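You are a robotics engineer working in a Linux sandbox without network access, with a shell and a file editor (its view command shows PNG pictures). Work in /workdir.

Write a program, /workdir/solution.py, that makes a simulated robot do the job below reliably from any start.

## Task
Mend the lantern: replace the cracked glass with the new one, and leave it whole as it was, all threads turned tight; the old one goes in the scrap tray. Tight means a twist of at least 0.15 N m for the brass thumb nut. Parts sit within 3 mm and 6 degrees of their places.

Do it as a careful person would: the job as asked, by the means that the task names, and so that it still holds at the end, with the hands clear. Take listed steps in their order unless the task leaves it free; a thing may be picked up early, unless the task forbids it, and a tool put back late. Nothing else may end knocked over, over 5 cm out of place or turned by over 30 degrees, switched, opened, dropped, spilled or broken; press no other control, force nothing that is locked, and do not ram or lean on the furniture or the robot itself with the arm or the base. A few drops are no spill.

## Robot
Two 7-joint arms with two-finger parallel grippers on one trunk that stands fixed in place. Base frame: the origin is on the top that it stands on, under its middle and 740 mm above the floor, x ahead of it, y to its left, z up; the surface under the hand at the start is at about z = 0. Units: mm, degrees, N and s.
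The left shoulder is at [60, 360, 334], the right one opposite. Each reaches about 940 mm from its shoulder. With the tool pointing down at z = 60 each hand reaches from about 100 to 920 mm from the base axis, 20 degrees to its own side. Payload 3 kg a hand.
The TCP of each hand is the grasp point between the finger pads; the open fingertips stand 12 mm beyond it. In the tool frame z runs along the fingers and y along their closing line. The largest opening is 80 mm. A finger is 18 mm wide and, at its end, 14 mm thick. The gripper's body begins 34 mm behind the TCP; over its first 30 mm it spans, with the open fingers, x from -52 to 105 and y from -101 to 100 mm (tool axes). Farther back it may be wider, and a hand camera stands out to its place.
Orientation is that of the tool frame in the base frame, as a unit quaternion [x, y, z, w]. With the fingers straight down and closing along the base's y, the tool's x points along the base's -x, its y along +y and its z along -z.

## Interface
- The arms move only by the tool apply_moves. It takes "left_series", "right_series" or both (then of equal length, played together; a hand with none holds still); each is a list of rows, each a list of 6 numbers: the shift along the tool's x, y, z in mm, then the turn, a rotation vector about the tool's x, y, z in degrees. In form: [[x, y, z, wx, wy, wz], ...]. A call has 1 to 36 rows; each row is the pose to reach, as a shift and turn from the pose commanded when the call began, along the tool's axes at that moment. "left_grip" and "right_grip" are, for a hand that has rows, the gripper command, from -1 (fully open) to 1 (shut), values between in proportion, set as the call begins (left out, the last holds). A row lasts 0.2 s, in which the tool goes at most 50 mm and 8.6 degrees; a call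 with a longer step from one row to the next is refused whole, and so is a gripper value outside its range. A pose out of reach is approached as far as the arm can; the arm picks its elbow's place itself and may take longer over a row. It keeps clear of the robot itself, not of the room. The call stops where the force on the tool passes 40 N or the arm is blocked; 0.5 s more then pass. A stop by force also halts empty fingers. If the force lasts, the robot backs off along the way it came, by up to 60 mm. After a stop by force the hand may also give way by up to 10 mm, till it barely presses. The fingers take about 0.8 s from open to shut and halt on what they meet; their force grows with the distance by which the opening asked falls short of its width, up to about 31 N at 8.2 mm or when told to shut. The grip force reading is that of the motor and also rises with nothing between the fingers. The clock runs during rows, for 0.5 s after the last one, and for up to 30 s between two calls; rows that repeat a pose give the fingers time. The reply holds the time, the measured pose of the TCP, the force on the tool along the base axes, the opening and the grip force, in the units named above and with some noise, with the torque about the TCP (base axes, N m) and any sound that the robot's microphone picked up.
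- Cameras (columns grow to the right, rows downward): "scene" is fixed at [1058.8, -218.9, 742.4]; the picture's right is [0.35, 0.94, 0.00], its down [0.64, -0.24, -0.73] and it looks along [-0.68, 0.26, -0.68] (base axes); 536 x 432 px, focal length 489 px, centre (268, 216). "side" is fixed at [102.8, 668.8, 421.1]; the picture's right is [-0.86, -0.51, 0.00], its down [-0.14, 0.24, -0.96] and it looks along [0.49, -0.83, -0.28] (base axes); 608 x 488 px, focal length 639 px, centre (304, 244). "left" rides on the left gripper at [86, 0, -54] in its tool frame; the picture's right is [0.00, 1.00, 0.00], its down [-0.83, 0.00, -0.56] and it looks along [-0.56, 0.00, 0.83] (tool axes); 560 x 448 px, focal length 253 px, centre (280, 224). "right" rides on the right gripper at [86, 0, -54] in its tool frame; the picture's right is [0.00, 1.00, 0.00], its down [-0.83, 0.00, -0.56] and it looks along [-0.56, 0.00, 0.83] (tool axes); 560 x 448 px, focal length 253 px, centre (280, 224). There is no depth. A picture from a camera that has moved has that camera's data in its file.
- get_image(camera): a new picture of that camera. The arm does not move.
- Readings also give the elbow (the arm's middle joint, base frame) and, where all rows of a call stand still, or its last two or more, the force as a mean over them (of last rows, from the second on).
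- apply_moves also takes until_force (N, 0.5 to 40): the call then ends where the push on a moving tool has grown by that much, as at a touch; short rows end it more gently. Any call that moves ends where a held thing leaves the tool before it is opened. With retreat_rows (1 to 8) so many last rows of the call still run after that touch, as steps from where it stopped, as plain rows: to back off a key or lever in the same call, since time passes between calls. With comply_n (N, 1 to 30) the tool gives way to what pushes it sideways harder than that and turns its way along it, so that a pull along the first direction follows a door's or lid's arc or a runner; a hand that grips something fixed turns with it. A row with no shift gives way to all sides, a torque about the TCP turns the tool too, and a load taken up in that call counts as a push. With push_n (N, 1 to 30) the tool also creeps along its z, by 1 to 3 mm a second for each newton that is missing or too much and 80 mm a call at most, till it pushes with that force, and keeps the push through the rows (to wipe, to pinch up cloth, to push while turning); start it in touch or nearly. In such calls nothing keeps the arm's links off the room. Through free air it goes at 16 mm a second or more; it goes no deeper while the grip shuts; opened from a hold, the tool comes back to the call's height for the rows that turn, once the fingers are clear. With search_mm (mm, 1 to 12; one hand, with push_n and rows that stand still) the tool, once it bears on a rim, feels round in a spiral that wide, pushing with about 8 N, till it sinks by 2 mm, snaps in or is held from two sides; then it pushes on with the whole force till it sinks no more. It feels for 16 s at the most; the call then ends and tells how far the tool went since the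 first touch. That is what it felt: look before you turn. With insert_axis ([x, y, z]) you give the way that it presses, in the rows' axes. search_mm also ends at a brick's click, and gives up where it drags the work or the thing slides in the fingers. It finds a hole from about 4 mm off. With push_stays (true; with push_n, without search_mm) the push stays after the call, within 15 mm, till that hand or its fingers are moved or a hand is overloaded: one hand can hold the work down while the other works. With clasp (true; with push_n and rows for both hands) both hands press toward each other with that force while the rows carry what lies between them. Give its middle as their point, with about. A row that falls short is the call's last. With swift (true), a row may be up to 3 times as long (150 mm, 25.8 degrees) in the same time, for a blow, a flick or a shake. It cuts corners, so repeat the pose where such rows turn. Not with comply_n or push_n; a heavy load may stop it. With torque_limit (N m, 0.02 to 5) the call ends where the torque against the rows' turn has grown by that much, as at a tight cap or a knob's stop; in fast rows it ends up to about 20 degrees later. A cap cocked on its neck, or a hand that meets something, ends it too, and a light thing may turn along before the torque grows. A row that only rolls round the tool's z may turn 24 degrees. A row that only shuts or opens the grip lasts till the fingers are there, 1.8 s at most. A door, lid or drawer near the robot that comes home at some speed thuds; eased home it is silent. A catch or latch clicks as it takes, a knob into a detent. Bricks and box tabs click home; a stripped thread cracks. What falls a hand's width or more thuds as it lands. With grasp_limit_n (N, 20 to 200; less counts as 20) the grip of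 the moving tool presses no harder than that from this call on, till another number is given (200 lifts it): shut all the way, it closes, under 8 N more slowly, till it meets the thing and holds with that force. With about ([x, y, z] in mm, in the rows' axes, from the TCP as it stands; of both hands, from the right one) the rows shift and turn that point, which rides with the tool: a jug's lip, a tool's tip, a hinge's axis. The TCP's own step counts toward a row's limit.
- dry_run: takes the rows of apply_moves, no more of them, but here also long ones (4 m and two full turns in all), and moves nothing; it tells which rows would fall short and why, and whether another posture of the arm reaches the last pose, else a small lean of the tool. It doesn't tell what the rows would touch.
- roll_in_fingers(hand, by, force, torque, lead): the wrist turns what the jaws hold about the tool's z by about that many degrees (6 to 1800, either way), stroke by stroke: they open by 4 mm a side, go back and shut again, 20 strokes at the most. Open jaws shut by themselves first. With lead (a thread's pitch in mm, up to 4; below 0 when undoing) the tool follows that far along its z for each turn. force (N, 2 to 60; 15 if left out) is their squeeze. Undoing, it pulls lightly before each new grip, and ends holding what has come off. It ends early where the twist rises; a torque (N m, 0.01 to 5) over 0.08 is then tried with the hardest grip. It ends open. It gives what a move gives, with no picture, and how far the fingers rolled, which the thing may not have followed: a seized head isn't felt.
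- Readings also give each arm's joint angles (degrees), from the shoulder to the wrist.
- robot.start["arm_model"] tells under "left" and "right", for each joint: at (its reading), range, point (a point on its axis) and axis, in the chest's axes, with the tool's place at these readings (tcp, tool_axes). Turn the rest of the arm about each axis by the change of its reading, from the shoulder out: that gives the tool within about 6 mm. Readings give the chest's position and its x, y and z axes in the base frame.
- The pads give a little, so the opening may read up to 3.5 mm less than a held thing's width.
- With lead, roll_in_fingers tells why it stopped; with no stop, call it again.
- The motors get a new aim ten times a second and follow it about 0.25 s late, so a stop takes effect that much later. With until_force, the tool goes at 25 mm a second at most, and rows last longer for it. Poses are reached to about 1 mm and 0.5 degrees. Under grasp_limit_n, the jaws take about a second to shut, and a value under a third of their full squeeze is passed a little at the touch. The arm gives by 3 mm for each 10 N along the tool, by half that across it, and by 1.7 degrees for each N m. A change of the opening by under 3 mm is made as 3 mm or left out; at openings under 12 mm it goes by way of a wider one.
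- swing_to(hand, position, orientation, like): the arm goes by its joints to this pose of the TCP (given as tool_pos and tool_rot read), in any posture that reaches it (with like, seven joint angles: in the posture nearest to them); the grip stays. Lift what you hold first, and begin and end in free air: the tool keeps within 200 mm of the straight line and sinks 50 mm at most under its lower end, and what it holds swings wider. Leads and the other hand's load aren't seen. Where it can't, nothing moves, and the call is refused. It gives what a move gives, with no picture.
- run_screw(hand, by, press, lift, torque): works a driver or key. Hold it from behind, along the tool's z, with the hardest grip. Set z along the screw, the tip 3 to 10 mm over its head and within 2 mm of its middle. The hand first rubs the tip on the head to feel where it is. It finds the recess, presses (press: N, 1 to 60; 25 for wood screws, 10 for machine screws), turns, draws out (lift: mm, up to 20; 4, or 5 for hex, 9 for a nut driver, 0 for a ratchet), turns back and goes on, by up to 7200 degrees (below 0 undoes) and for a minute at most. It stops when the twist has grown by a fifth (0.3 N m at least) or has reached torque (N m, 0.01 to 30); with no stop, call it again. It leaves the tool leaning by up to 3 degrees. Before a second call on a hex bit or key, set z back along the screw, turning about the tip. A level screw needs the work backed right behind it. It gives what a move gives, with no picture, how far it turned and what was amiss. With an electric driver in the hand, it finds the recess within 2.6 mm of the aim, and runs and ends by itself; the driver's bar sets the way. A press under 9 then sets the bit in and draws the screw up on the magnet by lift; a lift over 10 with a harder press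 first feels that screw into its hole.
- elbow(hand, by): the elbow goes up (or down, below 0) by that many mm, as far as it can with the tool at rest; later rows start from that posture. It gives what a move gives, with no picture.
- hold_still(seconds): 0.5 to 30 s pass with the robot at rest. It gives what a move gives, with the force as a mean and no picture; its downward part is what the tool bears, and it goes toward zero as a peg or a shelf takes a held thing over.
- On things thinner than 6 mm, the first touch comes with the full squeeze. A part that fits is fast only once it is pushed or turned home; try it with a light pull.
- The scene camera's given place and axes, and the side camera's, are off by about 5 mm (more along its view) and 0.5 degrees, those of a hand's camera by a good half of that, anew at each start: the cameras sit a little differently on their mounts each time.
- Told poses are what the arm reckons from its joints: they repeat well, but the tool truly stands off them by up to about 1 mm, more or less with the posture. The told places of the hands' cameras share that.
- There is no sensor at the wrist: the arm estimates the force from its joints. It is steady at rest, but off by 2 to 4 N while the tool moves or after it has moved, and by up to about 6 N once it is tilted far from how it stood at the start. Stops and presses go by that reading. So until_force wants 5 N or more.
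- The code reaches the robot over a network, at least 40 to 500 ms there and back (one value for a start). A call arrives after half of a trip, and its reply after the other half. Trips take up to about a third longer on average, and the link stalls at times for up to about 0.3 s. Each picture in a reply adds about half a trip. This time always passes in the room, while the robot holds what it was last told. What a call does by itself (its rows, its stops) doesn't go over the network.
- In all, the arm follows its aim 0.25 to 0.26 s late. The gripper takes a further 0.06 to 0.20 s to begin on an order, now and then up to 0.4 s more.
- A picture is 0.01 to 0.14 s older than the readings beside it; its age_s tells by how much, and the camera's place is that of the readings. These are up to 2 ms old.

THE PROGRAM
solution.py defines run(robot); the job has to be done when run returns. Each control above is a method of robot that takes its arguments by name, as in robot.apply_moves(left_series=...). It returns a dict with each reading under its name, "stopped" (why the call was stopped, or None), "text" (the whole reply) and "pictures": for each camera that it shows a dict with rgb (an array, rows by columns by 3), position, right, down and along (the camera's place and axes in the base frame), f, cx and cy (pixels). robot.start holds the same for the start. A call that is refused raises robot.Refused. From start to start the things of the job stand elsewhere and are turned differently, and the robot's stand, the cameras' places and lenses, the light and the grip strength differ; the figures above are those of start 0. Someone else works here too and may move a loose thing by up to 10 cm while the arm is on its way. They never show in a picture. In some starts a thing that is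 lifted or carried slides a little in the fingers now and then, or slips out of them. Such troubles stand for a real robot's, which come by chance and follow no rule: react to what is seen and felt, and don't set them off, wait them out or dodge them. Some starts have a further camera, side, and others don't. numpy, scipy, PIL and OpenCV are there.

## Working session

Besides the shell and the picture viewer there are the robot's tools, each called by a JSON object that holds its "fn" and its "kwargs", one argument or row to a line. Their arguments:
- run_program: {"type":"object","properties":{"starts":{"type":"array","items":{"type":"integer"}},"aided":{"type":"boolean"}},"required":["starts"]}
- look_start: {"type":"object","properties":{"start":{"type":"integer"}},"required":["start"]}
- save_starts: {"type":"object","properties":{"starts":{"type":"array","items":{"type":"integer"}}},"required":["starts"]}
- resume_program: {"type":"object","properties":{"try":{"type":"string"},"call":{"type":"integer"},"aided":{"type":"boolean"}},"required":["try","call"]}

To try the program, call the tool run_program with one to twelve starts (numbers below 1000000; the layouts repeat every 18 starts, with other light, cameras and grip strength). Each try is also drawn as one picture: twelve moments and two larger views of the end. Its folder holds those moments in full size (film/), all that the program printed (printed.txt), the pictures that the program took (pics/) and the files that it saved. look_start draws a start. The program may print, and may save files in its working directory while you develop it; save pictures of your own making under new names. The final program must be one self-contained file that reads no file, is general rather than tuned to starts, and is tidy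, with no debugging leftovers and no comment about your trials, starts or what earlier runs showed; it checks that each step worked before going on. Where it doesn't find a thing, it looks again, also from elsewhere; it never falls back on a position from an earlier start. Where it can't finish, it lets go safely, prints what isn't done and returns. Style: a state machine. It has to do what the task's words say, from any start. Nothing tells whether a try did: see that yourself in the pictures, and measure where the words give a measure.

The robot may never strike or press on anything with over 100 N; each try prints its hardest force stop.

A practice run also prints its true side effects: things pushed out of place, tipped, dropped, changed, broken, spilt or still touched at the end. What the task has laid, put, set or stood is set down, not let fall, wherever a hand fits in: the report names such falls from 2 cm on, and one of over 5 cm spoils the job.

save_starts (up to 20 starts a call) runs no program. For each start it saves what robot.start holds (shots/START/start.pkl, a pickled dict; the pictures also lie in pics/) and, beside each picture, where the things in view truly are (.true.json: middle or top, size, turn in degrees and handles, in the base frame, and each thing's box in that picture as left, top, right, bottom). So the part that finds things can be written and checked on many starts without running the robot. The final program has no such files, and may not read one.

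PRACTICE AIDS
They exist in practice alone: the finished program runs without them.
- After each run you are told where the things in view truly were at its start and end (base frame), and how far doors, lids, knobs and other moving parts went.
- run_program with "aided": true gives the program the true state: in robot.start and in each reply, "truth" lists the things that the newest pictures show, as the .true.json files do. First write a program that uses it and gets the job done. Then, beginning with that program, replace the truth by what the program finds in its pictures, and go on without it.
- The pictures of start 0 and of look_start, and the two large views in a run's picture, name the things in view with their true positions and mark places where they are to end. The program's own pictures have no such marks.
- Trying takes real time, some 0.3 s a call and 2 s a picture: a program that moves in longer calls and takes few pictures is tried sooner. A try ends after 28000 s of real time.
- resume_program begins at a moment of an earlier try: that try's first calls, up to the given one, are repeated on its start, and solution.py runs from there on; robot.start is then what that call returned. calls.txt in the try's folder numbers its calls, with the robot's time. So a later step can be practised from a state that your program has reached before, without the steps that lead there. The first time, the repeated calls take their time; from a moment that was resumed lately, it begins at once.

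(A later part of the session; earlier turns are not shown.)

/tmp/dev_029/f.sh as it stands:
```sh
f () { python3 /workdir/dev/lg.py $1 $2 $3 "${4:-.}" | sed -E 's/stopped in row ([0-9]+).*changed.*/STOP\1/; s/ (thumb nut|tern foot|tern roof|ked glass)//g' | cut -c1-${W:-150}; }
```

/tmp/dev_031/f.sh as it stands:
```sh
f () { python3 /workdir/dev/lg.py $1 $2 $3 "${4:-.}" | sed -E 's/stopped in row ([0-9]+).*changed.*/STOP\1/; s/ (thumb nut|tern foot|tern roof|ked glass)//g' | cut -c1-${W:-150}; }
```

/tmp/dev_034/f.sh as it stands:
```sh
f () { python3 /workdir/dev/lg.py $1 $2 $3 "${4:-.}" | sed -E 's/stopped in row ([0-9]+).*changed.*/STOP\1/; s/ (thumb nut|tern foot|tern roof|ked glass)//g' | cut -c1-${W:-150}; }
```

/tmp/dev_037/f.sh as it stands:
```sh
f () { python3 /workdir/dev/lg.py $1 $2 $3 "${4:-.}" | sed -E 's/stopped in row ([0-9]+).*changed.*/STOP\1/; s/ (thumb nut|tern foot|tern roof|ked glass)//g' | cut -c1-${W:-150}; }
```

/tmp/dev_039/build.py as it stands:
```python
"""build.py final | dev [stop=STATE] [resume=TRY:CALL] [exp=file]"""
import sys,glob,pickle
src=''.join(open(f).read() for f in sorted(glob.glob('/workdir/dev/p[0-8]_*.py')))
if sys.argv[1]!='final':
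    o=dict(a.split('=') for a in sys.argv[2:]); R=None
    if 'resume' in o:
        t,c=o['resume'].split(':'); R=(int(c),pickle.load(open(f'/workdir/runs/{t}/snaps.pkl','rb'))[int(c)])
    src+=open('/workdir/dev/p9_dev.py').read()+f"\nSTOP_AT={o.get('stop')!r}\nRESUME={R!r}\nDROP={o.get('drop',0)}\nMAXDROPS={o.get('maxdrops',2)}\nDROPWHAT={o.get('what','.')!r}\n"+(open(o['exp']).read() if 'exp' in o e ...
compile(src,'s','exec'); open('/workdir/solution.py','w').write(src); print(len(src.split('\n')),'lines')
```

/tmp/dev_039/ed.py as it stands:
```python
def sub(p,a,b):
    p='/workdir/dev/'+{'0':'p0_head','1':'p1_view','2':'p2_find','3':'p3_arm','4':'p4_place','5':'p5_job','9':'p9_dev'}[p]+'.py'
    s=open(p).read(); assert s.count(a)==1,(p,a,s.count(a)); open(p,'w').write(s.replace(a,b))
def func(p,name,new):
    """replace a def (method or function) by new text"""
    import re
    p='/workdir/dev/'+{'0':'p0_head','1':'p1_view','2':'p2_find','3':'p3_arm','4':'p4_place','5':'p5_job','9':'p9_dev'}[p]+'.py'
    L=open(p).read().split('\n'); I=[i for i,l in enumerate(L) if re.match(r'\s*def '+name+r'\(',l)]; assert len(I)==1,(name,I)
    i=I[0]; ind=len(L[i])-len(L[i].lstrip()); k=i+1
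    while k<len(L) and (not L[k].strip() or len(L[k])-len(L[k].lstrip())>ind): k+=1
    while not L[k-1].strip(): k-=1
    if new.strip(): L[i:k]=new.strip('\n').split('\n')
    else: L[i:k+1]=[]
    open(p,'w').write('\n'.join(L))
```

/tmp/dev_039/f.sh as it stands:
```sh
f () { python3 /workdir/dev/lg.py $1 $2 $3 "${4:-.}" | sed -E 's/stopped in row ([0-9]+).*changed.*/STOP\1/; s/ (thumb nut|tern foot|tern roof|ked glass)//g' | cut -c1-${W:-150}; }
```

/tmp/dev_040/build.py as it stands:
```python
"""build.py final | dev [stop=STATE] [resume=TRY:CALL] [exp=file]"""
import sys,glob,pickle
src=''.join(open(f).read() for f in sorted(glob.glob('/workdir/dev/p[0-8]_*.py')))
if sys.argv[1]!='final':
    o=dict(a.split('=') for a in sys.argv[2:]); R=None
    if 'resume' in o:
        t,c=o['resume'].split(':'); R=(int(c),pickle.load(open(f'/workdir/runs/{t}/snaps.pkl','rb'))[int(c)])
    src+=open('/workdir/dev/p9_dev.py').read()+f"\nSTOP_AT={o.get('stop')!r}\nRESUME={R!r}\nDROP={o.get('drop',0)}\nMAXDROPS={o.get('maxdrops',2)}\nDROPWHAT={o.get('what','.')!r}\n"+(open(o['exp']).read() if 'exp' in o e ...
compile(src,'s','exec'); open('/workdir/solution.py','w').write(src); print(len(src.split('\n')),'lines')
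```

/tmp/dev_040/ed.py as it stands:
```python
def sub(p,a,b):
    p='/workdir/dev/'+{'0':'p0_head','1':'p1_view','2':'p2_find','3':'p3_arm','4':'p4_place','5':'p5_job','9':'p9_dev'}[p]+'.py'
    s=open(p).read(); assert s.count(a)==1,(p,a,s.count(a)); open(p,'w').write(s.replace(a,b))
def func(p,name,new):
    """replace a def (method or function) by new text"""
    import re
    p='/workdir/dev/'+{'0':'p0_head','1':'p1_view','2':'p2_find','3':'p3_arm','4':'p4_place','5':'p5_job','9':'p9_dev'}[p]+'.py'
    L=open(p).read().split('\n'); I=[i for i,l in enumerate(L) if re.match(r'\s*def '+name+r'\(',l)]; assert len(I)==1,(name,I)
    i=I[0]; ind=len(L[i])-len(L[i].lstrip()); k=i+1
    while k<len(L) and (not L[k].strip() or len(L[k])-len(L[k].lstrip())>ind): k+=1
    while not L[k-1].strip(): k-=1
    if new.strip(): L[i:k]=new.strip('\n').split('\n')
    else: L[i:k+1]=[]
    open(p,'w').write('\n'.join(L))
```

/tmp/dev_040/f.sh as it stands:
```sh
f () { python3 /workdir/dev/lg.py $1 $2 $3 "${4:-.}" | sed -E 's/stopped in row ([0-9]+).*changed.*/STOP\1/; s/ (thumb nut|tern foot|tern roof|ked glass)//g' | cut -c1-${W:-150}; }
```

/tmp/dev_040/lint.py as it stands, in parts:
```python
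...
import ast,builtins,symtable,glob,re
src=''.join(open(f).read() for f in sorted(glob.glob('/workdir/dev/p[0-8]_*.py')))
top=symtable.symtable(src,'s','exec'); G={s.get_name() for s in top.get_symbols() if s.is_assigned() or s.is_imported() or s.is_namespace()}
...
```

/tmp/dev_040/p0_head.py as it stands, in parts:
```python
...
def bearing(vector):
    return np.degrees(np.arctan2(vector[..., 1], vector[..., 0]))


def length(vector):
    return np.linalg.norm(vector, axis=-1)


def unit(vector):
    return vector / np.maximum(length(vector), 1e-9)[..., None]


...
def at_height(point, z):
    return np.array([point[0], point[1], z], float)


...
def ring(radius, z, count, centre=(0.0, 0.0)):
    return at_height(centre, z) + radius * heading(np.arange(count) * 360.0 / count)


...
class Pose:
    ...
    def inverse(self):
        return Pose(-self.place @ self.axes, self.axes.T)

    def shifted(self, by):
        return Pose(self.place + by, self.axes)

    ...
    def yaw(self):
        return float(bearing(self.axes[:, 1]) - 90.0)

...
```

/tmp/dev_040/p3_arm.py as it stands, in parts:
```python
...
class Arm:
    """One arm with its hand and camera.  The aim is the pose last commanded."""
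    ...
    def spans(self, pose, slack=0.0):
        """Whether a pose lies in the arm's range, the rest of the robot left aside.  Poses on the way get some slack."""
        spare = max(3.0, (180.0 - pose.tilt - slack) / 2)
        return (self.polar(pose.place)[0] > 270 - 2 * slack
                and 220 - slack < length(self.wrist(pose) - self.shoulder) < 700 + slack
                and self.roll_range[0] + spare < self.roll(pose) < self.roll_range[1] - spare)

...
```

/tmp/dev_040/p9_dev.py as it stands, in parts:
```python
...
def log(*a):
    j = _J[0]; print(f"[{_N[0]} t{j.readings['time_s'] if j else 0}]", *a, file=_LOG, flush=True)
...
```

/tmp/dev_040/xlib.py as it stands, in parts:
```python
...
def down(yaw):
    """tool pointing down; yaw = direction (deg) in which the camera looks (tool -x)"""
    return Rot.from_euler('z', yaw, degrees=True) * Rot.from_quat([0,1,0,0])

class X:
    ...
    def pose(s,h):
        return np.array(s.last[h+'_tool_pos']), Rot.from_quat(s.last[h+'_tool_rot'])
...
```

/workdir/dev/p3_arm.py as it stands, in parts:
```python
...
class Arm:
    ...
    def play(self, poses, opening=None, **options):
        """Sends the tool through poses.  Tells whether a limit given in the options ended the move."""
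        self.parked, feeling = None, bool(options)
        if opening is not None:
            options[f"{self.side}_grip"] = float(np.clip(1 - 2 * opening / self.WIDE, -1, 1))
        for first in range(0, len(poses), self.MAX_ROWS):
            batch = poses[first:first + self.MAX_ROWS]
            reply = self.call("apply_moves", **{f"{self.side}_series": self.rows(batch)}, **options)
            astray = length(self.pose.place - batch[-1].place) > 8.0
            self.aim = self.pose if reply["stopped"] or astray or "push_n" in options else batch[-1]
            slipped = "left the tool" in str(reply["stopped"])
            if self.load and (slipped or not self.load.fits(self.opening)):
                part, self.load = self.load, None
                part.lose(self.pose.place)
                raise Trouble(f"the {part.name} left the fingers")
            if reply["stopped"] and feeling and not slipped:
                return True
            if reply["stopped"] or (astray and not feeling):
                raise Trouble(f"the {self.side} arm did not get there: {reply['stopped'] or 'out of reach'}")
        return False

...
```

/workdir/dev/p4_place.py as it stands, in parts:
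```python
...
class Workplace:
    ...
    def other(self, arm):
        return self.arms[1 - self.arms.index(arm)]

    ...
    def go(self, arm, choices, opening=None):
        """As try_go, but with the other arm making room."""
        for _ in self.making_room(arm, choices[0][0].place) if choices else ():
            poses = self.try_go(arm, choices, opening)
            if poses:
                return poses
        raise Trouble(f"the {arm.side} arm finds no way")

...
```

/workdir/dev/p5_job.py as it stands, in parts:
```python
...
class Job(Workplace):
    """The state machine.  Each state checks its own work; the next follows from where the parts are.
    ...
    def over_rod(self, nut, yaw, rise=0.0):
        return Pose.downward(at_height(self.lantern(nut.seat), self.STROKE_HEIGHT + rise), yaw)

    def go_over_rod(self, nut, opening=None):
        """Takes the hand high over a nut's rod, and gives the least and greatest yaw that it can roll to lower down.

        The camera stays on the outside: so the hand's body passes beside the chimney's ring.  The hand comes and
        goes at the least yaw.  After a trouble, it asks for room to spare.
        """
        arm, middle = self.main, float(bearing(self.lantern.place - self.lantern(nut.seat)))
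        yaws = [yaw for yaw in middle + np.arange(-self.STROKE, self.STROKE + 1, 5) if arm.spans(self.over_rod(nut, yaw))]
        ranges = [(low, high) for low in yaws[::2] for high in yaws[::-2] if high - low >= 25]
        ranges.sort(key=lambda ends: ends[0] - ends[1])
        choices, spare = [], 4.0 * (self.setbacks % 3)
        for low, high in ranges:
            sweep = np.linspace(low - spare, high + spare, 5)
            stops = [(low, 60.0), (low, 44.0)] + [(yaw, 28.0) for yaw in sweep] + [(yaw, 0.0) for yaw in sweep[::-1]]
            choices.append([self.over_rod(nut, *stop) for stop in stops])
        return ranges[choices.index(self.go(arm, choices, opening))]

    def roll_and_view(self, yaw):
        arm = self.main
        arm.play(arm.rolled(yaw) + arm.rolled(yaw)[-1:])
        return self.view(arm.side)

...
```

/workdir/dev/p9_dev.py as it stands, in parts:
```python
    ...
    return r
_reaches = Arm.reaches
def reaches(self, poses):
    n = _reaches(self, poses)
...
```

```bash
cd /workdir; cat > /tmp/e.py <<'E'
import sys; sys.path.insert(0,'/workdir/dev')
from ed import *
sub('3','''            astray = length(self.pose.place - batch[-1].place) > 8.0
''','''            miss = batch[-1].inverse() * self.pose
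            astray = length(miss.place) > 8.0 or np.degrees(Rotation.from_matrix(miss.axes).magnitude()) > 4.0
''')
func('5','go_over_rod','''
    def go_over_rod(self, nut, opening=None):
        """Takes the hand high over a nut's rod, and gives the least and greatest yaw that it can roll to lower down.

        The camera stays on the outside: so the hand's body passes beside the chimney's ring.  The hand comes and
        goes at the least yaw.  If it can, it leaves room for the lantern to creep toward the other arm; after
        a trouble, it asks for some yaw to spare too.
        """
        arm, rod = self.main, self.lantern(nut.seat)
        middle, nearer = float(bearing(self.lantern.place - rod)), unit(at_height(self.other(arm).shoulder - rod, 0))
        yaws = [yaw for yaw in middle + np.arange(-self.STROKE, self.STROKE + 1, 5) if arm.spans(self.over_rod(nut, yaw))]
        ranges = [(low, high) for low in yaws[::2] for high in yaws[::-2] if high - low >= 25]
        ranges.sort(key=lambda ends: ends[0] - ends[1])
        choices, spare = [], 4.0 * (self.setbacks % 3)
        for creep, (low, high) in product((4.0, 0.0), ranges):
            sweep = np.linspace(low - spare, high + spare, 7)
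            stops = [(yaw, 28.0) for yaw in sweep] + [(yaw, 0.0) for yaw in sweep[::-1]]
            choices.append([self.over_rod(nut, low, rise) for rise in (60.0, 44.0)]
                           + [self.over_rod(nut, *stop).shifted(creep * nearer) for stop in stops])
        return ranges[choices.index(self.go(arm, choices, opening)) % len(ranges)]
''')
sub('9','''_reaches = Arm.reaches
''','''_gor = Job.go_over_rod
def go_over_rod(self, nut, *a):
    r = _gor(self, nut, *a); log('RANGE', np.round(r), self.lantern(nut.seat).round()); return r
Job.go_over_rod = go_over_rod
_reaches = Arm.reaches
''')
E
python3 /tmp/e.py && python3 dev/build.py final && python3 dev/lint.py; python3 dev/build.py dev
```

```text
2287 lines
unknown attrs ['support']
unused attrs []
long lines []
2423 lines
```

{"fn": "run_program", "kwargs": {
  "starts": [421,439,403,277,259,223,205,187,169,151],
  "aided": true
}}

```text
start 421: the program ran to its end; ended at 2444 s after 5680 calls; force stops 0; side effects: none; picture: runs/042_start421/film.png
truly, at the start (base frame, mm): glass middle [23.0, 198.0, 55.0], turned -44.0 degrees; lantern roof middle [247.0, 318.0, 161.0], turned -135.0 degrees; brass thumb nut middle [286.0, 357.0, 137.0], turned -135.0 degrees; brass thumb nut middle [209.0, 279.0, 137.0], turned -135.0 degrees; cracked glass middle [247.0, 318.0, 73.0], turned -135.0 degrees; lantern scrap top [337.0, 510.0, 4.0], turned -150.0 degrees; leaflet middle [470.0, 137.0, 133.0], turned -149.0 degrees; scrap tray middle [337.0, 510.0, 18.0], turned -150.0 degrees; lantern foot middle [247.0, 318.0, 71.0], turned -135.0 degrees
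truly, at the end (base frame, mm): glass middle [23.0, 198.0, 55.0], turned -44.0 degrees; lantern roof middle [138.0, 90.0, 33.0], turned -70.0 degrees; brass thumb nut middle [188.0, -42.0, 6.0], turned -130.0 degrees; brass thumb nut middle [257.0, -79.0, 6.0], turned -103.0 degrees; cracked glass middle [426.0, -163.0, 55.0], turned -9.0 degrees; lantern scrap top [337.0, 510.0, 4.0], turned -150.0 degrees; leaflet middle [470.0, 137.0, 133.0], turned -149.0 degrees
PICK_UP: the left arm finds no way
PICK_UP: the left arm finds no way
PICK_UP: the left arm finds no way
PICK_UP: the left arm finds no way
PICK_UP: the left arm finds no way
PICK_UP: the left arm finds no way
PICK_UP: the left arm finds no way
PICK_UP: the left arm finds no way
PICK_UP: the left arm finds no way
PICK_UP: the left arm finds no way
PICK_UP: the left arm finds no way
PICK_UP: the left arm finds no way
PICK_UP: the left arm finds no way
Not done: the cracked glass is not in its place; the new glass is not in its place; the roof is not in its place; the nut is not tight; the nut is not tight.

start 439: the program ran to its end; ended at 1786 s after 1415 calls; force stops 0; side effects: none; picture: runs/042_start439/film.png
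truly, at the start (base frame, mm): glass middle [23.0, 198.0, 55.0], turned -44.0 degrees; lantern roof middle [247.0, 318.0, 161.0], turned -135.0 degrees; brass thumb nut middle [286.0, 357.0, 137.0], turned -135.0 degrees; brass thumb nut middle [209.0, 279.0, 137.0], turned -135.0 degrees; cracked glass middle [247.0, 318.0, 73.0], turned -135.0 degrees; lantern scrap top [337.0, 510.0, 4.0], turned -150.0 degrees; leaflet middle [470.0, 137.0, 133.0], turned -149.0 degrees; scrap tray middle [337.0, 510.0, 18.0], turned -150.0 degrees
truly, at the end (base frame, mm): glass middle [248.0, 316.0, 73.0], turned 80.0 degrees; lantern roof middle [249.0, 316.0, 161.0], turned -132.0 degrees; brass thumb nut middle [285.0, 356.0, 137.0], turned 156.0 degrees; brass thumb nut middle [212.0, 274.0, 137.0], turned 24.0 degrees; cracked glass middle [339.0, 508.0, 59.0], turned 75.0 degrees; lantern scrap top [337.0, 510.0, 4.0], turned -150.0 degrees; leaflet middle [470.0, 137.0, 133.0], turned -149.0 degrees
PUT_ASIDE: the nut left the fingers
SEAT_ROOF: the roof has slid in the fingers
A nut is tight: it bore 0.28 N m.
SET_NUT: the nut left the fingers
A nut is tight: it bore 0.18 N m.
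The lantern is mended, and the cracked glass is in the tray.

start 403: the program ran to its end; ended at 1441 s after 1289 calls; force stops 0; side effects: none; picture: runs/042_start403/film.png
truly, at the start (base frame, mm): glass middle [23.0, 198.0, 55.0], turned -44.0 degrees; lantern roof middle [247.0, 318.0, 161.0], turned -135.0 degrees; brass thumb nut middle [286.0, 357.0, 137.0], turned -135.0 degrees; brass thumb nut middle [209.0, 279.0, 137.0], turned -135.0 degrees; cracked glass middle [247.0, 318.0, 73.0], turned -135.0 degrees; lantern scrap top [337.0, 510.0, 4.0], turned -150.0 degrees; leaflet middle [470.0, 137.0, 133.0], turned -149.0 degrees; scrap tray middle [337.0, 510.0, 18.0], turned -150.0 degrees; lantern foot middle [247.0, 318.0, 71.0], turned -135.0 degrees
truly, at the end (base frame, mm): glass middle [248.0, 315.0, 73.0], turned 126.0 degrees; lantern roof middle [248.0, 316.0, 161.0], turned -135.0 degrees; brass thumb nut middle [287.0, 354.0, 137.0], turned 76.0 degrees; brass thumb nut middle [209.0, 276.0, 137.0], turned -89.0 degrees; cracked glass middle [338.0, 508.0, 59.0], turned 116.0 degrees; lantern scrap top [337.0, 510.0, 4.0], turned -150.0 degrees; leaflet middle [470.0, 137.0, 133.0], turned -149.0 degrees
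A nut is tight: it bore 0.50 N m.
SET_NUT: the nut left the fingers
A nut is tight: it bore 0.38 N m.
The lantern is mended, and the cracked glass is in the tray.

start 277: the program ran to its end; ended at 1416 s after 1275 calls; force stops 0; side effects: none; picture: runs/042_start277/film.png
truly, at the start (base frame, mm): glass middle [23.0, 198.0, 55.0], turned -44.0 degrees; lantern roof middle [247.0, 318.0, 161.0], turned -135.0 degrees; brass thumb nut middle [286.0, 357.0, 137.0], turned -135.0 degrees; brass thumb nut middle [209.0, 279.0, 137.0], turned -135.0 degrees; cracked glass middle [247.0, 318.0, 73.0], turned -135.0 degrees; lantern scrap top [337.0, 510.0, 4.0], turned -150.0 degrees; leaflet middle [470.0, 137.0, 133.0], turned -149.0 degrees; scrap tray middle [337.0, 510.0, 18.0], turned -150.0 degrees; lantern foot middle [247.0, 318.0, 71.0], turned -135.0 degrees
truly, at the end (base frame, mm): glass middle [251.0, 313.0, 73.0], turned 128.0 degrees; lantern roof middle [251.0, 314.0, 161.0], turned -134.0 degrees; brass thumb nut middle [289.0, 353.0, 137.0], turned 64.0 degrees; brass thumb nut middle [213.0, 273.0, 137.0], turned -106.0 degrees; cracked glass middle [340.0, 508.0, 59.0], turned 119.0 degrees; lantern scrap top [337.0, 510.0, 4.0], turned -150.0 degrees; leaflet middle [470.0, 137.0, 133.0], turned -149.0 degrees; lantern foot middle [251.0, 313.0, 71.0], turned -134.0 degrees
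A nut is tight: it bore 0.30 N m.
A nut is tight: it bore 0.31 N m.
The lantern is mended, and the cracked glass is in the tray.

start 259: the program ran to its end; ended at 1562 s after 1354 calls; force stops 1, the hardest at 48 N; side effects: none; picture: runs/042_start259/film.png
truly, at the start (base frame, mm): glass middle [23.0, 198.0, 55.0], turned -44.0 degrees; lantern roof middle [247.0, 318.0, 161.0], turned -135.0 degrees; brass thumb nut middle [286.0, 357.0, 137.0], turned -135.0 degrees; brass thumb nut middle [209.0, 279.0, 137.0], turned -135.0 degrees; cracked glass middle [247.0, 318.0, 73.0], turned -135.0 degrees; lantern scrap top [337.0, 510.0, 4.0], turned -150.0 degrees; scrap tray middle [337.0, 510.0, 18.0], turned -150.0 degrees; leaflet middle [470.0, 137.0, 133.0], turned -149.0 degrees; lantern foot middle [247.0, 318.0, 71.0], turned -135.0 degrees
truly, at the end (base frame, mm): glass middle [258.0, 309.0, 73.0], turned 89.0 degrees; lantern roof middle [257.0, 310.0, 161.0], turned -136.0 degrees; brass thumb nut middle [298.0, 347.0, 137.0], turned -165.0 degrees; brass thumb nut middle [217.0, 272.0, 137.0], turned 146.0 degrees; cracked glass middle [338.0, 509.0, 59.0], turned -158.0 degrees; lantern scrap top [337.0, 510.0, 4.0], turned -150.0 degrees; leaflet middle [470.0, 137.0, 133.0], turned -149.0 degrees
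SURVEY: the right arm did not get there: stopped in row 15 (right hand): the force on the tool passed its limit at 48 N (the readings are from after the stop); the commanded pose is now the measured one
A nut is tight: it bore 0.45 N m.
A nut is tight: it bore 0.44 N m.
The lantern is mended, and the cracked glass is in the tray.

start 223: the program ran to its end; ended at 1926 s after 2993 calls; force stops 2, the hardest at 41 N; side effects: none; picture: runs/042_start223/film.png
truly, at the start (base frame, mm): glass middle [23.0, 198.0, 55.0], turned -44.0 degrees; lantern roof middle [247.0, 318.0, 161.0], turned -135.0 degrees; brass thumb nut middle [286.0, 357.0, 137.0], turned -135.0 degrees; brass thumb nut middle [209.0, 279.0, 137.0], turned -135.0 degrees; cracked glass middle [247.0, 318.0, 73.0], turned -135.0 degrees; lantern scrap top [337.0, 510.0, 4.0], turned -150.0 degrees; leaflet middle [470.0, 137.0, 133.0], turned -149.0 degrees; scrap tray middle [337.0, 510.0, 18.0], turned -150.0 degrees; lantern foot middle [247.0, 318.0, 71.0], turned -135.0 degrees
truly, at the end (base frame, mm): glass middle [23.0, 198.0, 55.0], turned -44.0 degrees; lantern roof middle [174.0, -57.0, 33.0], turned -153.0 degrees; brass thumb nut middle [321.0, -102.0, 6.0], turned 103.0 degrees; brass thumb nut middle [404.0, -118.0, 6.0], turned -87.0 degrees; cracked glass middle [340.0, -201.0, 55.0], turned -76.0 degrees; lantern scrap top [337.0, 510.0, 4.0], turned -150.0 degrees; scrap tray middle [337.0, 510.0, 18.0], turned -150.0 degrees
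PICK_UP: the cracked glass does not stand where it should
PARK: the left arm cannot rise
PARK: the left arm cannot rise
PARK: the left arm cannot rise
PARK: the left arm cannot rise
PARK: the left arm cannot rise
PARK: the left arm cannot rise
PARK: the left arm cannot rise
PARK: the left arm cannot rise
SEARCH: the right arm did not get there: stopped in row 15 (right hand): the force on the tool passed its limit at 40 N (the readings are from after the stop); the commanded pose is now the measured one
PICK_UP: the left arm finds no way
PICK_UP: the left arm finds no way
PICK_UP: the left arm finds no way
PICK_UP: the left arm finds no way
PICK_UP: the left arm finds no way
PUT_ASIDE: the cracked glass left the fingers
PICK_UP: the left arm finds no way
PICK_UP: the left arm finds no way
PICK_UP: the left arm finds no way
PICK_UP: the left arm finds no way
PICK_UP: the left arm finds no way
PICK_UP: the left arm finds no way
PICK_UP: the left arm finds no way
Not done: the cracked glass is not in its place; the new glass is not in its place; the roof is not in its place; the nut is not tight; the nut is not tight.

start 205: the program ran to its end; ended at 2126 s after 1573 calls; force stops 0; side effects: none; picture: runs/042_start205/film.png
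truly, at the start (base frame, mm): glass middle [23.0, 198.0, 55.0], turned -44.0 degrees; lantern roof middle [247.0, 318.0, 161.0], turned -135.0 degrees; brass thumb nut middle [286.0, 357.0, 137.0], turned -135.0 degrees; brass thumb nut middle [209.0, 279.0, 137.0], turned -135.0 degrees; cracked glass middle [247.0, 318.0, 73.0], turned -135.0 degrees; lantern scrap top [337.0, 510.0, 4.0], turned -150.0 degrees; leaflet middle [470.0, 137.0, 133.0], turned -149.0 degrees; scrap tray middle [337.0, 510.0, 18.0], turned -150.0 degrees
truly, at the end (base frame, mm): glass middle [243.0, 313.0, 73.0], turned 145.0 degrees; lantern roof middle [243.0, 314.0, 161.0], turned -128.0 degrees; brass thumb nut middle [277.0, 356.0, 137.0], turned -144.0 degrees; brass thumb nut middle [209.0, 270.0, 137.0], turned -152.0 degrees; cracked glass middle [339.0, 506.0, 59.0], turned 146.0 degrees; lantern scrap top [337.0, 510.0, 4.0], turned -150.0 degrees; leaflet middle [470.0, 137.0, 133.0], turned -149.0 degrees
UNSCREW: the nut left the fingers
SEAT_GLASS: the new glass has slid in the fingers
SEAT_ROOF: the roof has slid in the fingers
SEAT_ROOF: the roof left the fingers
SET_NUT: the nut does not go into its place
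PUT_ASIDE: the nut left the fingers
SET_NUT: the nut has slid in the fingers
SET_NUT: the nut left the fingers
A nut is tight: it bore 0.37 N m.
A nut is tight: it bore 0.43 N m.
The lantern is mended, and the cracked glass is in the tray.

start 187: the program ran to its end; ended at 1590 s after 1590 calls; force stops 0; side effects: none; picture: runs/042_start187/film.png
truly, at the start (base frame, mm): glass middle [23.0, 198.0, 55.0], turned -44.0 degrees; lantern roof middle [247.0, 318.0, 161.0], turned -135.0 degrees; brass thumb nut middle [286.0, 357.0, 137.0], turned -135.0 degrees; brass thumb nut middle [209.0, 279.0, 137.0], turned -135.0 degrees; cracked glass middle [247.0, 318.0, 73.0], turned -135.0 degrees; lantern scrap top [337.0, 510.0, 4.0], turned -150.0 degrees; leaflet middle [470.0, 137.0, 133.0], turned -149.0 degrees; scrap tray middle [337.0, 510.0, 18.0], turned -150.0 degrees; lantern foot middle [247.0, 318.0, 71.0], turned -135.0 degrees
truly, at the end (base frame, mm): glass middle [242.0, 322.0, 73.0], turned 75.0 degrees; lantern roof middle [243.0, 322.0, 161.0], turned 43.0 degrees; brass thumb nut middle [282.0, 359.0, 137.0], turned 28.0 degrees; brass thumb nut middle [202.0, 284.0, 137.0], turned -162.0 degrees; cracked glass middle [338.0, 507.0, 59.0], turned -128.0 degrees; lantern scrap top [337.0, 510.0, 4.0], turned -150.0 degrees; leaflet middle [470.0, 137.0, 133.0], turned -149.0 degrees; lantern foot middle [242.0, 322.0, 71.0], turned -137.0 degrees
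SEAT_ROOF: the right arm finds no way
SEAT_ROOF: the right arm finds no way
SEAT_ROOF: the right arm finds no way
SEAT_ROOF: the right arm did not get there: stopped in row 10 (left hand): the arm was blocked (arm near the other arm); the commanded pose is now the measured one
A nut is tight: it bore 0.30 N m.
A nut is tight: it bore 0.30 N m.
The lantern is mended, and the cracked glass is in the tray.

start 169: the program ran to its end; ended at 1543 s after 1247 calls; force stops 0; side effects: none; picture: runs/042_start169/film.png
truly, at the start (base frame, mm): glass middle [23.0, 198.0, 55.0], turned -44.0 degrees; lantern roof middle [247.0, 318.0, 161.0], turned -135.0 degrees; brass thumb nut middle [286.0, 357.0, 137.0], turned -135.0 degrees; brass thumb nut middle [209.0, 279.0, 137.0], turned -135.0 degrees; cracked glass middle [247.0, 318.0, 73.0], turned -135.0 degrees; lantern scrap top [337.0, 510.0, 4.0], turned -150.0 degrees; leaflet middle [470.0, 137.0, 133.0], turned -149.0 degrees; scrap tray middle [337.0, 510.0, 18.0], turned -150.0 degrees; lantern foot middle [247.0, 318.0, 71.0], turned -135.0 degrees
truly, at the end (base frame, mm): glass middle [249.0, 312.0, 73.0], turned 75.0 degrees; lantern roof middle [250.0, 312.0, 161.0], turned -137.0 degrees; brass thumb nut middle [290.0, 349.0, 137.0], turned -165.0 degrees; brass thumb nut middle [209.0, 274.0, 137.0], turned -166.0 degrees; cracked glass middle [338.0, 506.0, 59.0], turned 75.0 degrees; lantern scrap top [337.0, 510.0, 4.0], turned -150.0 degrees; leaflet middle [470.0, 137.0, 133.0], turned -149.0 degrees; lantern foot middle [250.0, 312.0, 71.0], turned -137.0 degrees
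PICK_UP: the nut has moved
A nut is tight: it bore 0.40 N m.
A nut is tight: it bore 0.38 N m.
The lantern is mended, and the cracked glass is in the tray.

start 151: the program ran to its end; ended at 4229 s after 3566 calls; force stops 0; side effects: none; picture: runs/042_start151/film.png
truly, at the start (base frame, mm): glass middle [23.0, 198.0, 55.0], turned -44.0 degrees; lantern roof middle [247.0, 318.0, 161.0], turned -135.0 degrees; brass thumb nut middle [286.0, 357.0, 137.0], turned -135.0 degrees; brass thumb nut middle [209.0, 279.0, 137.0], turned -135.0 degrees; cracked glass middle [247.0, 318.0, 73.0], turned -135.0 degrees; lantern scrap top [337.0, 510.0, 4.0], turned -150.0 degrees; leaflet middle [470.0, 137.0, 133.0], turned -149.0 degrees; scrap tray middle [337.0, 510.0, 18.0], turned -150.0 degrees; lantern foot middle [247.0, 318.0, 71.0], turned -135.0 degrees
truly, at the end (base frame, mm): glass middle [241.0, 315.0, 73.0], turned 116.0 degrees; lantern roof middle [242.0, 315.0, 161.0], turned -144.0 degrees; brass thumb nut middle [201.0, -52.0, 6.0], turned -26.0 degrees; brass thumb nut middle [197.0, 282.0, 137.0], turned -109.0 degrees; cracked glass middle [338.0, 509.0, 59.0], turned -55.0 degrees; lantern scrap top [337.0, 510.0, 4.0], turned -150.0 degrees; leaflet middle [468.0, 140.0, 133.0], turned -150.0 degrees; scrap tray middle [337.0, 510.0, 18.0], turned -150.0 degrees
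TIGHTEN: the nut does not get tight
TIGHTEN: the nut does not get tight
TIGHTEN: the right arm finds no way
TIGHTEN: the nut does not get tight
TIGHTEN: the right arm finds no way
TIGHTEN: the right arm finds no way
TIGHTEN: the right arm did not get there: stopped in row 1 (right hand): the arm was blocked (forearm on something outside); the commanded pose is now the measured one
TIGHTEN: the right arm finds no way
Not done: the nut is not tight; the nut is not tight.
```

```bash
cd /workdir; . dev/f.sh; W=150 f 042_start421 380 1200 'STATE|PRINT' | head -14; echo; W=150 f 042_start223 380 3000 'STATE|PRINT' | head -40
```

```text
[392] STATE PUT_ASIDE nut dry 76 real 572 cpu 9 
[403] STATE PICK_UP roof dry 77 real 601 cpu 10 
[417] STATE PUT_ASIDE roof dry 78 real 617 cpu 10 
[427] STATE PICK_UP cracked glass dry 79 real 637 cpu 11 
[444] STATE PUT_ASIDE cracked glass dry 83 real 656 cpu 12 
[455] STATE PICK_UP cracked glass dry 84 real 694 cpu 13 
[853] PRINT PICK_UP: the left arm finds no way 
[855] STATE PICK_UP cracked glass dry 479 real 953 cpu 22 

[386] STATE PUT_ASIDE roof dry 75 real 635 cpu 11 
[396] STATE PICK_UP cracked glass dry 76 real 660 cpu 12 
[414] STATE PUT_ASIDE cracked glass dry 80 real 683 cpu 12 
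[425] STATE PICK_UP cracked glass dry 81 real 726 cpu 13 
[710] PRINT PICK_UP: the cracked glass does not stand where it should 
[712] STATE SEARCH cracked glass dry 358 real 895 cpu 19 
[758] PRINT PARK: the left arm cannot rise 
[804] PRINT PARK: the left arm cannot rise 
[850] PRINT PARK: the left arm cannot rise 
[896] PRINT PARK: the left arm cannot rise 
[942] PRINT PARK: the left arm cannot rise 
[988] PRINT PARK: the left arm cannot rise 
[1034] PRINT PARK: the left arm cannot rise 
[1080] PRINT PARK: the left arm cannot rise 
[1276] PRINT SEARCH: the right arm did not get there: stopped in row 15 (right hand): the force on the tool passed its limit at 40 N (the readings are
[1278] STATE SEARCH cracked glass dry 911 real 1237 cpu 31 
[1287] PRINT noted cracked glass TABLE [ 340. -201.1 55. ] tilt 0 axis 0 glass [23.0, 198.0, 55.0] y-44.0 t0 | [340.0, -201.0, 55.0] y76.0 t0 
[1287] STATE PICK_UP cracked glass dry 914 real 1248 cpu 32 
[1418] PRINT PICK_UP: the left arm finds no way 
[1418] STATE PICK_UP cracked glass dry 1043 real 1370 cpu 38 
[1432] STATE PUT_ASIDE cracked glass dry 1044 real 1386 cpu 38 
[1441] STATE PICK_UP cracked glass dry 1045 real 1404 cpu 40 
[1572] PRINT PICK_UP: the left arm finds no way 
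[1572] STATE PICK_UP cracked glass dry 1174 real 1525 cpu 45 
[1700] PRINT PICK_UP: the left arm finds no way 
[1700] STATE PICK_UP cracked glass dry 1302 real 1651 cpu 52 
[1714] STATE PUT_ASIDE cracked glass dry 1303 real 1670 cpu 53 
[1723] STATE PICK_UP cracked glass dry 1304 real 1689 cpu 54 
[1854] PRINT PICK_UP: the left arm finds no way 
[1854] STATE PICK_UP cracked glass dry 1433 real 1798 cpu 60 
[1982] PRINT PICK_UP: the left arm finds no way 
[1982] STATE PICK_UP cracked glass dry 1561 real 1918 cpu 66 
[1995] STATE PUT_ASIDE cracked glass dry 1562 real 1936 cpu 67 
[1997] PRINT PUT_ASIDE: the cracked glass left the fingers 
[2000] STATE SEARCH cracked glass dry 1564 real 1946 cpu 68 
[2018] PRINT noted cracked glass TABLE [ 364.4 -210.1 55. ] tilt 0 axis 0 glass [23.0, 198.0, 55.0] y-44.0 t0 | [365.0, -210.0, 55.0] y-8.0 t0 
[2018] STATE PICK_UP cracked glass dry 1570 real 1970 cpu 70 
[2149] PRINT PICK_UP: the left arm finds no way 
[2149] STATE PICK_UP cracked glass dry 1699 real 2088 cpu 76 
[2277] PRINT PICK_UP: the left arm finds no way 
```

```bash
cd /workdir; . dev/f.sh; W=190 f 042_start259 1 100 | grep -v "dry " | head -24; echo; W=150 f 042_start151 100 3600 'STATE|PRINT|RANGE' | tail -42
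```

```text
[6] l 3 [365.9 454.5 379.5] y-0.1 tilt0.4 e1 F[0.9, -0.3, 0.1] Tz0.1 w80.1 g0.1 
[7] l 0 [336.1 689.7 400.1] y50.1 tilt0.3 e34 F[1.3, 0.3, -0.7] Tz-0.15 w80.1 g0.1 
[9] r 16 G-1.0 [219.6 202.4 449.7] y74.1 tilt0.1 e8 F[0.4, -0.2, 1.0] Tz0.03 w80.1 g0.2 
[68] r 14 G-1.0 [361.3 264.8 449.7] y-206.0 tilt0.0 e31 F[-0.2, -0.4, 0.0] Tz-0.02 w80.1 g0.0 
[71] r 11 [242.4 18.4 449.8] y-206.1 tilt0.1 e-64 F[0.1, -0.3, 1.5] Tz-0.08 w80.1 g0.1 
[73] l 2 [336.3 689.5 400.1] y50.1 tilt0.3 e34 F[0.3, 0.0, -1.1] Tz-0.16 w80.1 g0.1 
[74] l 0 [540.8 222. 700.1] y-15.7 tilt0.2 e-1 F[1.2, -0.2, -0.8] Tz-0.32 w80.1 g0.1 
[76] r 20 G-1.0 [235.5 310.6 240. ] y-214.8 tilt0.2 e58 F[0.0, -1.5, 1.3] Tz-0.02 w80.1 g0.1 
[79] r 12 G-1.0 [235.6 310.6 240. ] y75.5 tilt0.2 e36 F[0.8, -1.1, 0.1] Tz0.08 w80.1 g0.1 
[82] r 12 G-1.0 [235.3 310.5 239.9] y5.3 tilt0.3 e21 F[0.0, 0.4, 1.7] Tz0.04 w80.1 g0.0 
[83] fit LANTERN [6, 7, 8, 4, 5] [248.6 317.2 0. ] y-135.3 t0.0 d[13.6 7.2 0. ] s0.91 ok [-1.8 2.2 -0.8 -0.1 -0.2 0.2] [247.0, 318.0, 71.0] y-135.0 t0 
[83] guesses new glass [4, 5] ['[ 25. 197.2 55. ] t0 s0.28', '[429.7 192.4 55. ] t0 s0.27', '[406.9 233.8 55. ] t0 s0.23'] glass [23.0, 198.0, 55.0] y-44.0 t0 | [247.0, 318.0, 73.0] y-135.0 
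[83] fit GLASS [4, 5] [ 23.9 197.5 0. ] y0.0 t0.0 d[-1. 0.3 0. ] s0.75 ok glass [23.0, 198.0, 55.0] y-44.0 t0 | [247.0, 318.0, 73.0] y-135.0 t0 
[85] r 21 G-1.0 [285.1 30.1 449.6] y60.0 tilt0.1 e-21 F[0.4, -2.6, 1.6] Tz0.09 w80.1 g0.1 
[88] r 14 G-1.0 [173.5 75.7 449.7] y-20.3 tilt0.3 e-68 F[1.7, -0.2, 1.1] Tz-0.08 w80.1 g0.1 
[91] r 24 G-1.0 [380.4 -43.6 449.2] y-220.1 tilt0.2 e17 F[1.9, 0.1, 1.0] Tz0.02 w80.1 g0.1 
[94] r 29 G-1.0 [ 506.6 -369.9 449.7] y51.2 tilt1.1 e50 F[-1.1, 2.1, 1.0] Tz0.06 w80.1 g0.1 stopped in row 15 (right hand): the force on the tool passed its limit at 48 N (the readings are f
[94] PRINT SURVEY: the right arm did not get there: stopped in row 15 (right hand): the force on the tool passed its limit at 48 N (the readings are from after the stop) 
[96] r 3 {'until_force': 15.0} [ 506.1 -369.3 458.2] y50.9 tilt0.7 e51 F[0.0, 0.5, -0.8] Tz-0.11 w80.1 g0.1 

[230] STATE PUT_ASIDE nut dry 68 real 377 cpu 6 
[240] STATE UNSCREW nut dry 69 real 408 cpu 8 
[253] RANGE [11. 51.] [211. 280. 131.] 
[409] STATE PUT_ASIDE nut dry 81 real 692 cpu 9 
[419] STATE PICK_UP roof dry 82 real 729 cpu 10 
[433] STATE PUT_ASIDE roof dry 83 real 749 cpu 11 
[444] STATE PICK_UP cracked glass dry 84 real 783 cpu 11 
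[456] STATE PUT_ASIDE cracked glass dry 87 real 808 cpu 12 
[466] STATE PICK_UP cracked glass dry 88 real 841 cpu 13 
[490] STATE SCRAP cracked glass dry 93 real 878 cpu 14 
[501] STATE PICK_UP new glass dry 94 real 917 cpu 14 
[516] STATE SEAT_GLASS new glass dry 96 real 941 cpu 15 
[698] STATE PICK_UP roof dry 261 real 1244 cpu 22 
[713] STATE SEAT_ROOF roof dry 262 real 1265 cpu 23 
[739] STATE PICK_UP nut dry 276 real 1308 cpu 23 
[753] STATE SET_NUT nut dry 277 real 1328 cpu 24 
[762] RANGE [11. 51.] [209. 280. 137.] 
[777] STATE TIGHTEN nut dry 284 real 1376 cpu 25 
[789] RANGE [11. 41.] [209. 280. 137.] 
[1393] PRINT TIGHTEN: the nut does not get tight 
[1396] STATE TIGHTEN nut dry 296 real 2350 cpu 31 
[1423] RANGE [ 8. 38.] [205. 279. 131.] 
[1897] PRINT TIGHTEN: the nut does not get tight 
[1900] STATE TIGHTEN nut dry 323 real 3009 cpu 35 
[2047] PRINT TIGHTEN: the right arm finds no way 
[2050] STATE TIGHTEN nut dry 465 real 3133 cpu 42 
[2134] RANGE [ 5. 35.] [200. 280. 131.] 
[2625] PRINT TIGHTEN: the nut does not get tight 
[2629] STATE TIGHTEN nut dry 548 real 3899 cpu 52 
[2881] PRINT TIGHTEN: the right arm finds no way 
[2884] STATE TIGHTEN nut dry 797 real 4066 cpu 59 
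[3024] PRINT TIGHTEN: the right arm finds no way 
[3027] STATE TIGHTEN nut dry 934 real 4198 cpu 70 
[3097] RANGE [ 2. 32.] [199. 280. 131.] 
[3302] PRINT TIGHTEN: the right arm did not get there: stopped in row 1 (right hand): the arm was blocked (forearm on something outside) 
[3306] STATE TIGHTEN nut dry 1002 real 4534 cpu 79 
[3562] PRINT TIGHTEN: the right arm finds no way 
[3565] STATE TIGHTEN nut dry 1255 real 4735 cpu 88 
[3566] PRINT Not done: the nut is not tight; the nut is not tight. 
```

```bash
cd /workdir; . dev/f.sh; W=150 f 042_start151 1290 1393 | grep -v "dry " | sed -n 1,44p; for s in 439 403 277 259 205 187 169 421 223; do echo -n "$s: "; grep RANGE runs/042_start$s/dev.txt | sed -E 's/.*RANGE//' | tr -s ' ' | tr '\n' ';'; echo; done
```

```text
[1290] fit NUT [170, 171] [205. 278.2 131.3] y-136.0 t0.0 d[-0.5 0.1 0.1] s0.97 ok [201.0, -52.0, 6.0] y-26.0 t0 | [205.0, 278.0, 137.0] y-96.0 t0 
[1291] r 2 [205.2 277.7 151.7] y40.9 tilt0.1 e98 F[1.0, 0.2, 0.3] Tz-0.02 w32.2 g0.0 
[1292] r 2 [204.9 278.7 151.8] y40.9 tilt0.1 e98 F[1.1, -1.2, 0.9] Tz-0.07 w32.2 g0.0 
[1293] r 2 [204.8 277.5 150.6] y40.7 tilt0.5 e98 F[0.7, -1.1, -0.9] Tz-0.07 w32.2 g0.0 
[1294] r 1 G1.0 [204.8 277.6 150.7] y40.7 tilt0.5 e98 F[1.0, -1.6, -0.9] Tz-0.11 w23.8 g31.0 
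[1295] r 4 {'torque_limit': 0.25} [204.1 277.7 150.7] y15.7 tilt0.5 e92 F[0.8, 0.4, 2.9] Tz-0.33 w22.4 g30.7 stopped in row 4 (right hand): the torque
[1295] TWIST 0.0 
[1296] r 1 G0.19 [204.1 277.7 150.7] y15.9 tilt0.5 e92 F[1.1, 0.5, 2.4] Tz-0.17 w32.2 g0.1 
[1297] fit LANTERN [172] [245.3 316.2 0. ] y-136.0 t0.0 d[ 0.7 -0.2 0. ] s0.92 ok [245.0, 316.0, 71.0] y-136.0 t0 
[1298] r 3 [204.2 277.5 150.6] y41.2 tilt0.6 e103 F[-1.5, 0.6, 0.2] Tz0.01 w32.2 g0.1 
[1299] fit NUT [172, 173] [205. 278. 131.3] y-136.6 t0.0 d[ 0.1 -0.2 0.1] s0.97 ok [201.0, -52.0, 6.0] y-26.0 t0 | [205.0, 278.0, 137.0] y-96.0 t0 
[1300] r 2 [205.1 278.1 151.4] y41.1 tilt0.5 e103 F[-0.6, 2.2, 0.3] Tz-0.12 w32.2 g0.1 
[1301] r 1 G1.0 [205.1 278.1 151.4] y41.1 tilt0.5 e103 F[-0.9, 1.5, 0.8] Tz-0.12 w23.8 g31.3 
[1302] r 4 {'torque_limit': 0.25} [205. 278. 151.4] y37.0 tilt0.5 e100 F[-1.4, -0.8, 0.6] Tz-0.33 w23.8 g30.5 stopped in row 2 (right hand): the torqu
[1303] r 6 [205.3 278.2 151.4] y24.1 tilt0.4 e94 F[1.7, 1.8, -0.3] Tz-0.08 w23.0 g31.0 
[1304] r 1 G0.19 [205.3 278.2 151.3] y24.2 tilt0.5 e94 F[1.8, 1.1, -0.3] Tz-0.08 w32.0 g0.0 
[1304] TWIST 0.0 
[1305] r 1 G0.19 [205.3 278.2 151.3] y24.2 tilt0.5 e94 F[1.6, 1.0, -0.3] Tz-0.07 w32.0 g0.1 
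[1306] fit LANTERN [174] [245.1 316. 0. ] y-136.6 t0.0 d[0. 0.3 0. ] s0.90 ok [245.0, 316.0, 71.0] y-136.0 t0 
[1307] r 2 [204.7 277.8 151.7] y41.5 tilt0.5 e101 F[0.5, -1.3, 2.5] Tz-0.11 w32.0 g0.0 
[1308] fit NUT [174, 175] [204.6 277.9 131.4] y-136.5 t0.0 d[-0.4 -0.1 0. ] s0.97 ok [201.0, -52.0, 6.0] y-26.0 t0 | [205.0, 278.0, 137.0] y-96.0 t0 
[1309] r 2 [205.4 278.2 151.6] y40.5 tilt0.1 e100 F[-1.6, -1.4, 2.8] Tz-0.11 w32.0 g0.1 
[1310] r 2 [204.4 277.9 151.9] y41.0 tilt0.1 e101 F[-2.4, -1.0, 0.4] Tz-0.11 w32.0 g0.1 
[1311] r 2 [204.5 278. 151.6] y40.6 tilt0.2 e100 F[-0.5, -0.4, 0.2] Tz-0.16 w32.0 g0.1 
[1312] r 1 G1.0 [204.4 277.7 150.8] y40.6 tilt0.2 e100 F[1.4, -1.3, 2.2] Tz-0.17 w23.8 g31.5 
[1313] r 4 {'torque_limit': 0.25} [204.5 277.8 150.7] y34.8 tilt0.2 e96 F[1.1, -1.5, 1.1] Tz-0.2 w23.8 g30.8 stopped in row 3 (right hand): the torque
[1314] r 6 [204.2 277.8 150.7] y22.1 tilt0.3 e96 F[1.1, -0.2, -0.5] Tz-0.1 w22.8 g31.1 
[1315] r 1 G0.19 [204.2 277.8 150.6] y22.1 tilt0.3 e96 F[1.1, 0.0, -0.5] Tz-0.06 w31.8 g0.1 
[1315] TWIST -0.04 
[1316] r 1 G0.19 [204.2 277.8 150.6] y22.1 tilt0.3 e96 F[1.0, -0.1, -0.6] Tz-0.06 w31.8 g0.0 
[1317] fit LANTERN [176] [245.3 316.4 0. ] y-136.5 t0.0 d[0.8 0.7 0. ] s0.90 ok [245.0, 317.0, 71.0] y-136.0 t0 
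[1318] r 2 [204.3 277.8 150.6] y41.2 tilt0.2 e105 F[-1.8, -0.2, 0.5] Tz-0.13 w31.8 g0.0 
[1319] fit NUT [176, 177] [204.7 278.2 131.3] y-136.5 t0.0 d[ 0.1 0.3 -0.1] s0.91 ok [201.0, -52.0, 6.0] y-26.0 t0 | [205.0, 278.0, 137.0] y-96.0 t0 
[1320] r 2 [205.1 278.3 151.6] y40.6 tilt0.2 e104 F[-0.2, -0.4, 1.4] Tz-0.08 w31.8 g0.0 
[1321] r 2 [204.3 278.1 151.6] y41.1 tilt0.3 e104 F[-0.1, -1.6, 0.3] Tz-0.09 w31.8 g0.1 
[1322] r 2 [204.9 278. 151.6] y40.5 tilt0.2 e103 F[0.1, -1.5, -0.3] Tz-0.08 w31.8 g0.0 
[1323] r 1 G1.0 [204.7 278. 151.6] y40.6 tilt0.2 e103 F[-0.2, -0.4, -0.4] Tz-0.04 w23.8 g30.6 
[1324] r 4 {'torque_limit': 0.25} [204.5 278.1 151.5] y14.9 tilt0.2 e92 F[0.2, -1.0, 1.5] Tz-0.07 w22.4 g31.0 stopped in row 4 (right hand): the torqu
[1324] TWIST 0.0 
[1325] r 1 G0.19 [204.4 278.1 151.4] y15.1 tilt0.2 e92 F[-0.2, -1.5, 1.4] Tz-0.05 w32.2 g0.2 
[1326] fit LANTERN [178] [245.2 316.4 0. ] y-136.5 t0.0 d[0.6 0.4 0. ] s0.94 ok [245.0, 317.0, 71.0] y-136.0 t0 
[1327] r 3 [204.5 278.3 151.7] y40.9 tilt0.1 e103 F[-0.6, -0.2, 0.6] Tz-0.04 w32.2 g0.1 
[1328] fit NUT [178, 179] [205.1 278.3 130.9] y-136.6 t0.0 d[ 0.5 0.1 -0.4] s0.97 ok [201.0, -52.0, 6.0] y-26.0 t0 | [205.0, 278.0, 137.0] y-96.0 t0 
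[1329] r 2 [204.3 278.3 151.8] y40.9 tilt0.1 e103 F[-0.5, -0.2, 0.6] Tz-0.04 w32.2 g0.0 
439:  [-170. -100.] [287. 357. 131.]; [11. 81.] [212. 278. 131.]; [13. 83.] [211. 274. 137.]; [13. 83.] [212. 275. 137.]; [-166. -96.] [285. 356. 137.]; [-166. -96.] [285. 355. 137.];
403:  [-170. -100.] [286. 357. 131.]; [10. 80.] [211. 278. 131.]; [12. 82.] [209. 275. 137.]; [12. 82.] [210. 276. 137.]; [-168. -98.] [284. 354. 137.]; [-168. -98.] [285. 354. 137.];
277:  [-170. -100.] [287. 357. 131.]; [ 9. 49.] [211. 279. 131.]; [11. 81.] [210. 275. 137.]; [11. 81.] [211. 275. 137.]; [-167. -97.] [286. 353. 137.]; [-167. -97.] [287. 353. 137.];
259:  [-170. -100.] [288. 356. 131.]; [11. 81.] [211. 277. 131.]; [15. 85.] [211. 270. 137.]; [14. 84.] [211. 269. 137.]; [-168. -98.] [293. 346. 137.]; [-167. -97.] [293. 348. 137.];
205:  [-170. -100.] [287. 357. 131.]; [-169. -99.] [288. 357. 137.]; [11. 81.] [212. 279. 131.]; [12. 42.] [210. 277. 137.]; [12. 52.] [211. 278. 137.]; [14. 84.] [211. 272. 137.]; [14. 84.] [211. 272. 137.]; [14. 84.] [210. 272. 137.]; [-165. -95.] [282. 353. 137.]; [-166. -96.] [282. 353. 137.];
187:  [-170. -100.] [286. 358. 131.]; [11. 81.] [211. 280. 131.]; [10. 40.] [208. 281. 137.]; [10. 40.] [208. 282. 137.]; [-173. -103.] [283. 358. 137.]; [-172. -102.] [283. 358. 137.];
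169:  [-170. -100.] [286. 356. 131.]; [11. 81.] [213. 277. 131.]; [13. 83.] [211. 272. 137.]; [13. 83.] [211. 273. 137.]; [-168. -98.] [288. 351. 137.]; [-170. -100.] [289. 350. 137.];
421:  [-170. -100.] [286. 357. 131.]; [10. 50.] [210. 279. 131.];
223:  [-170. -100.] [286. 357. 131.]; [11. 81.] [209. 279. 131.];
```

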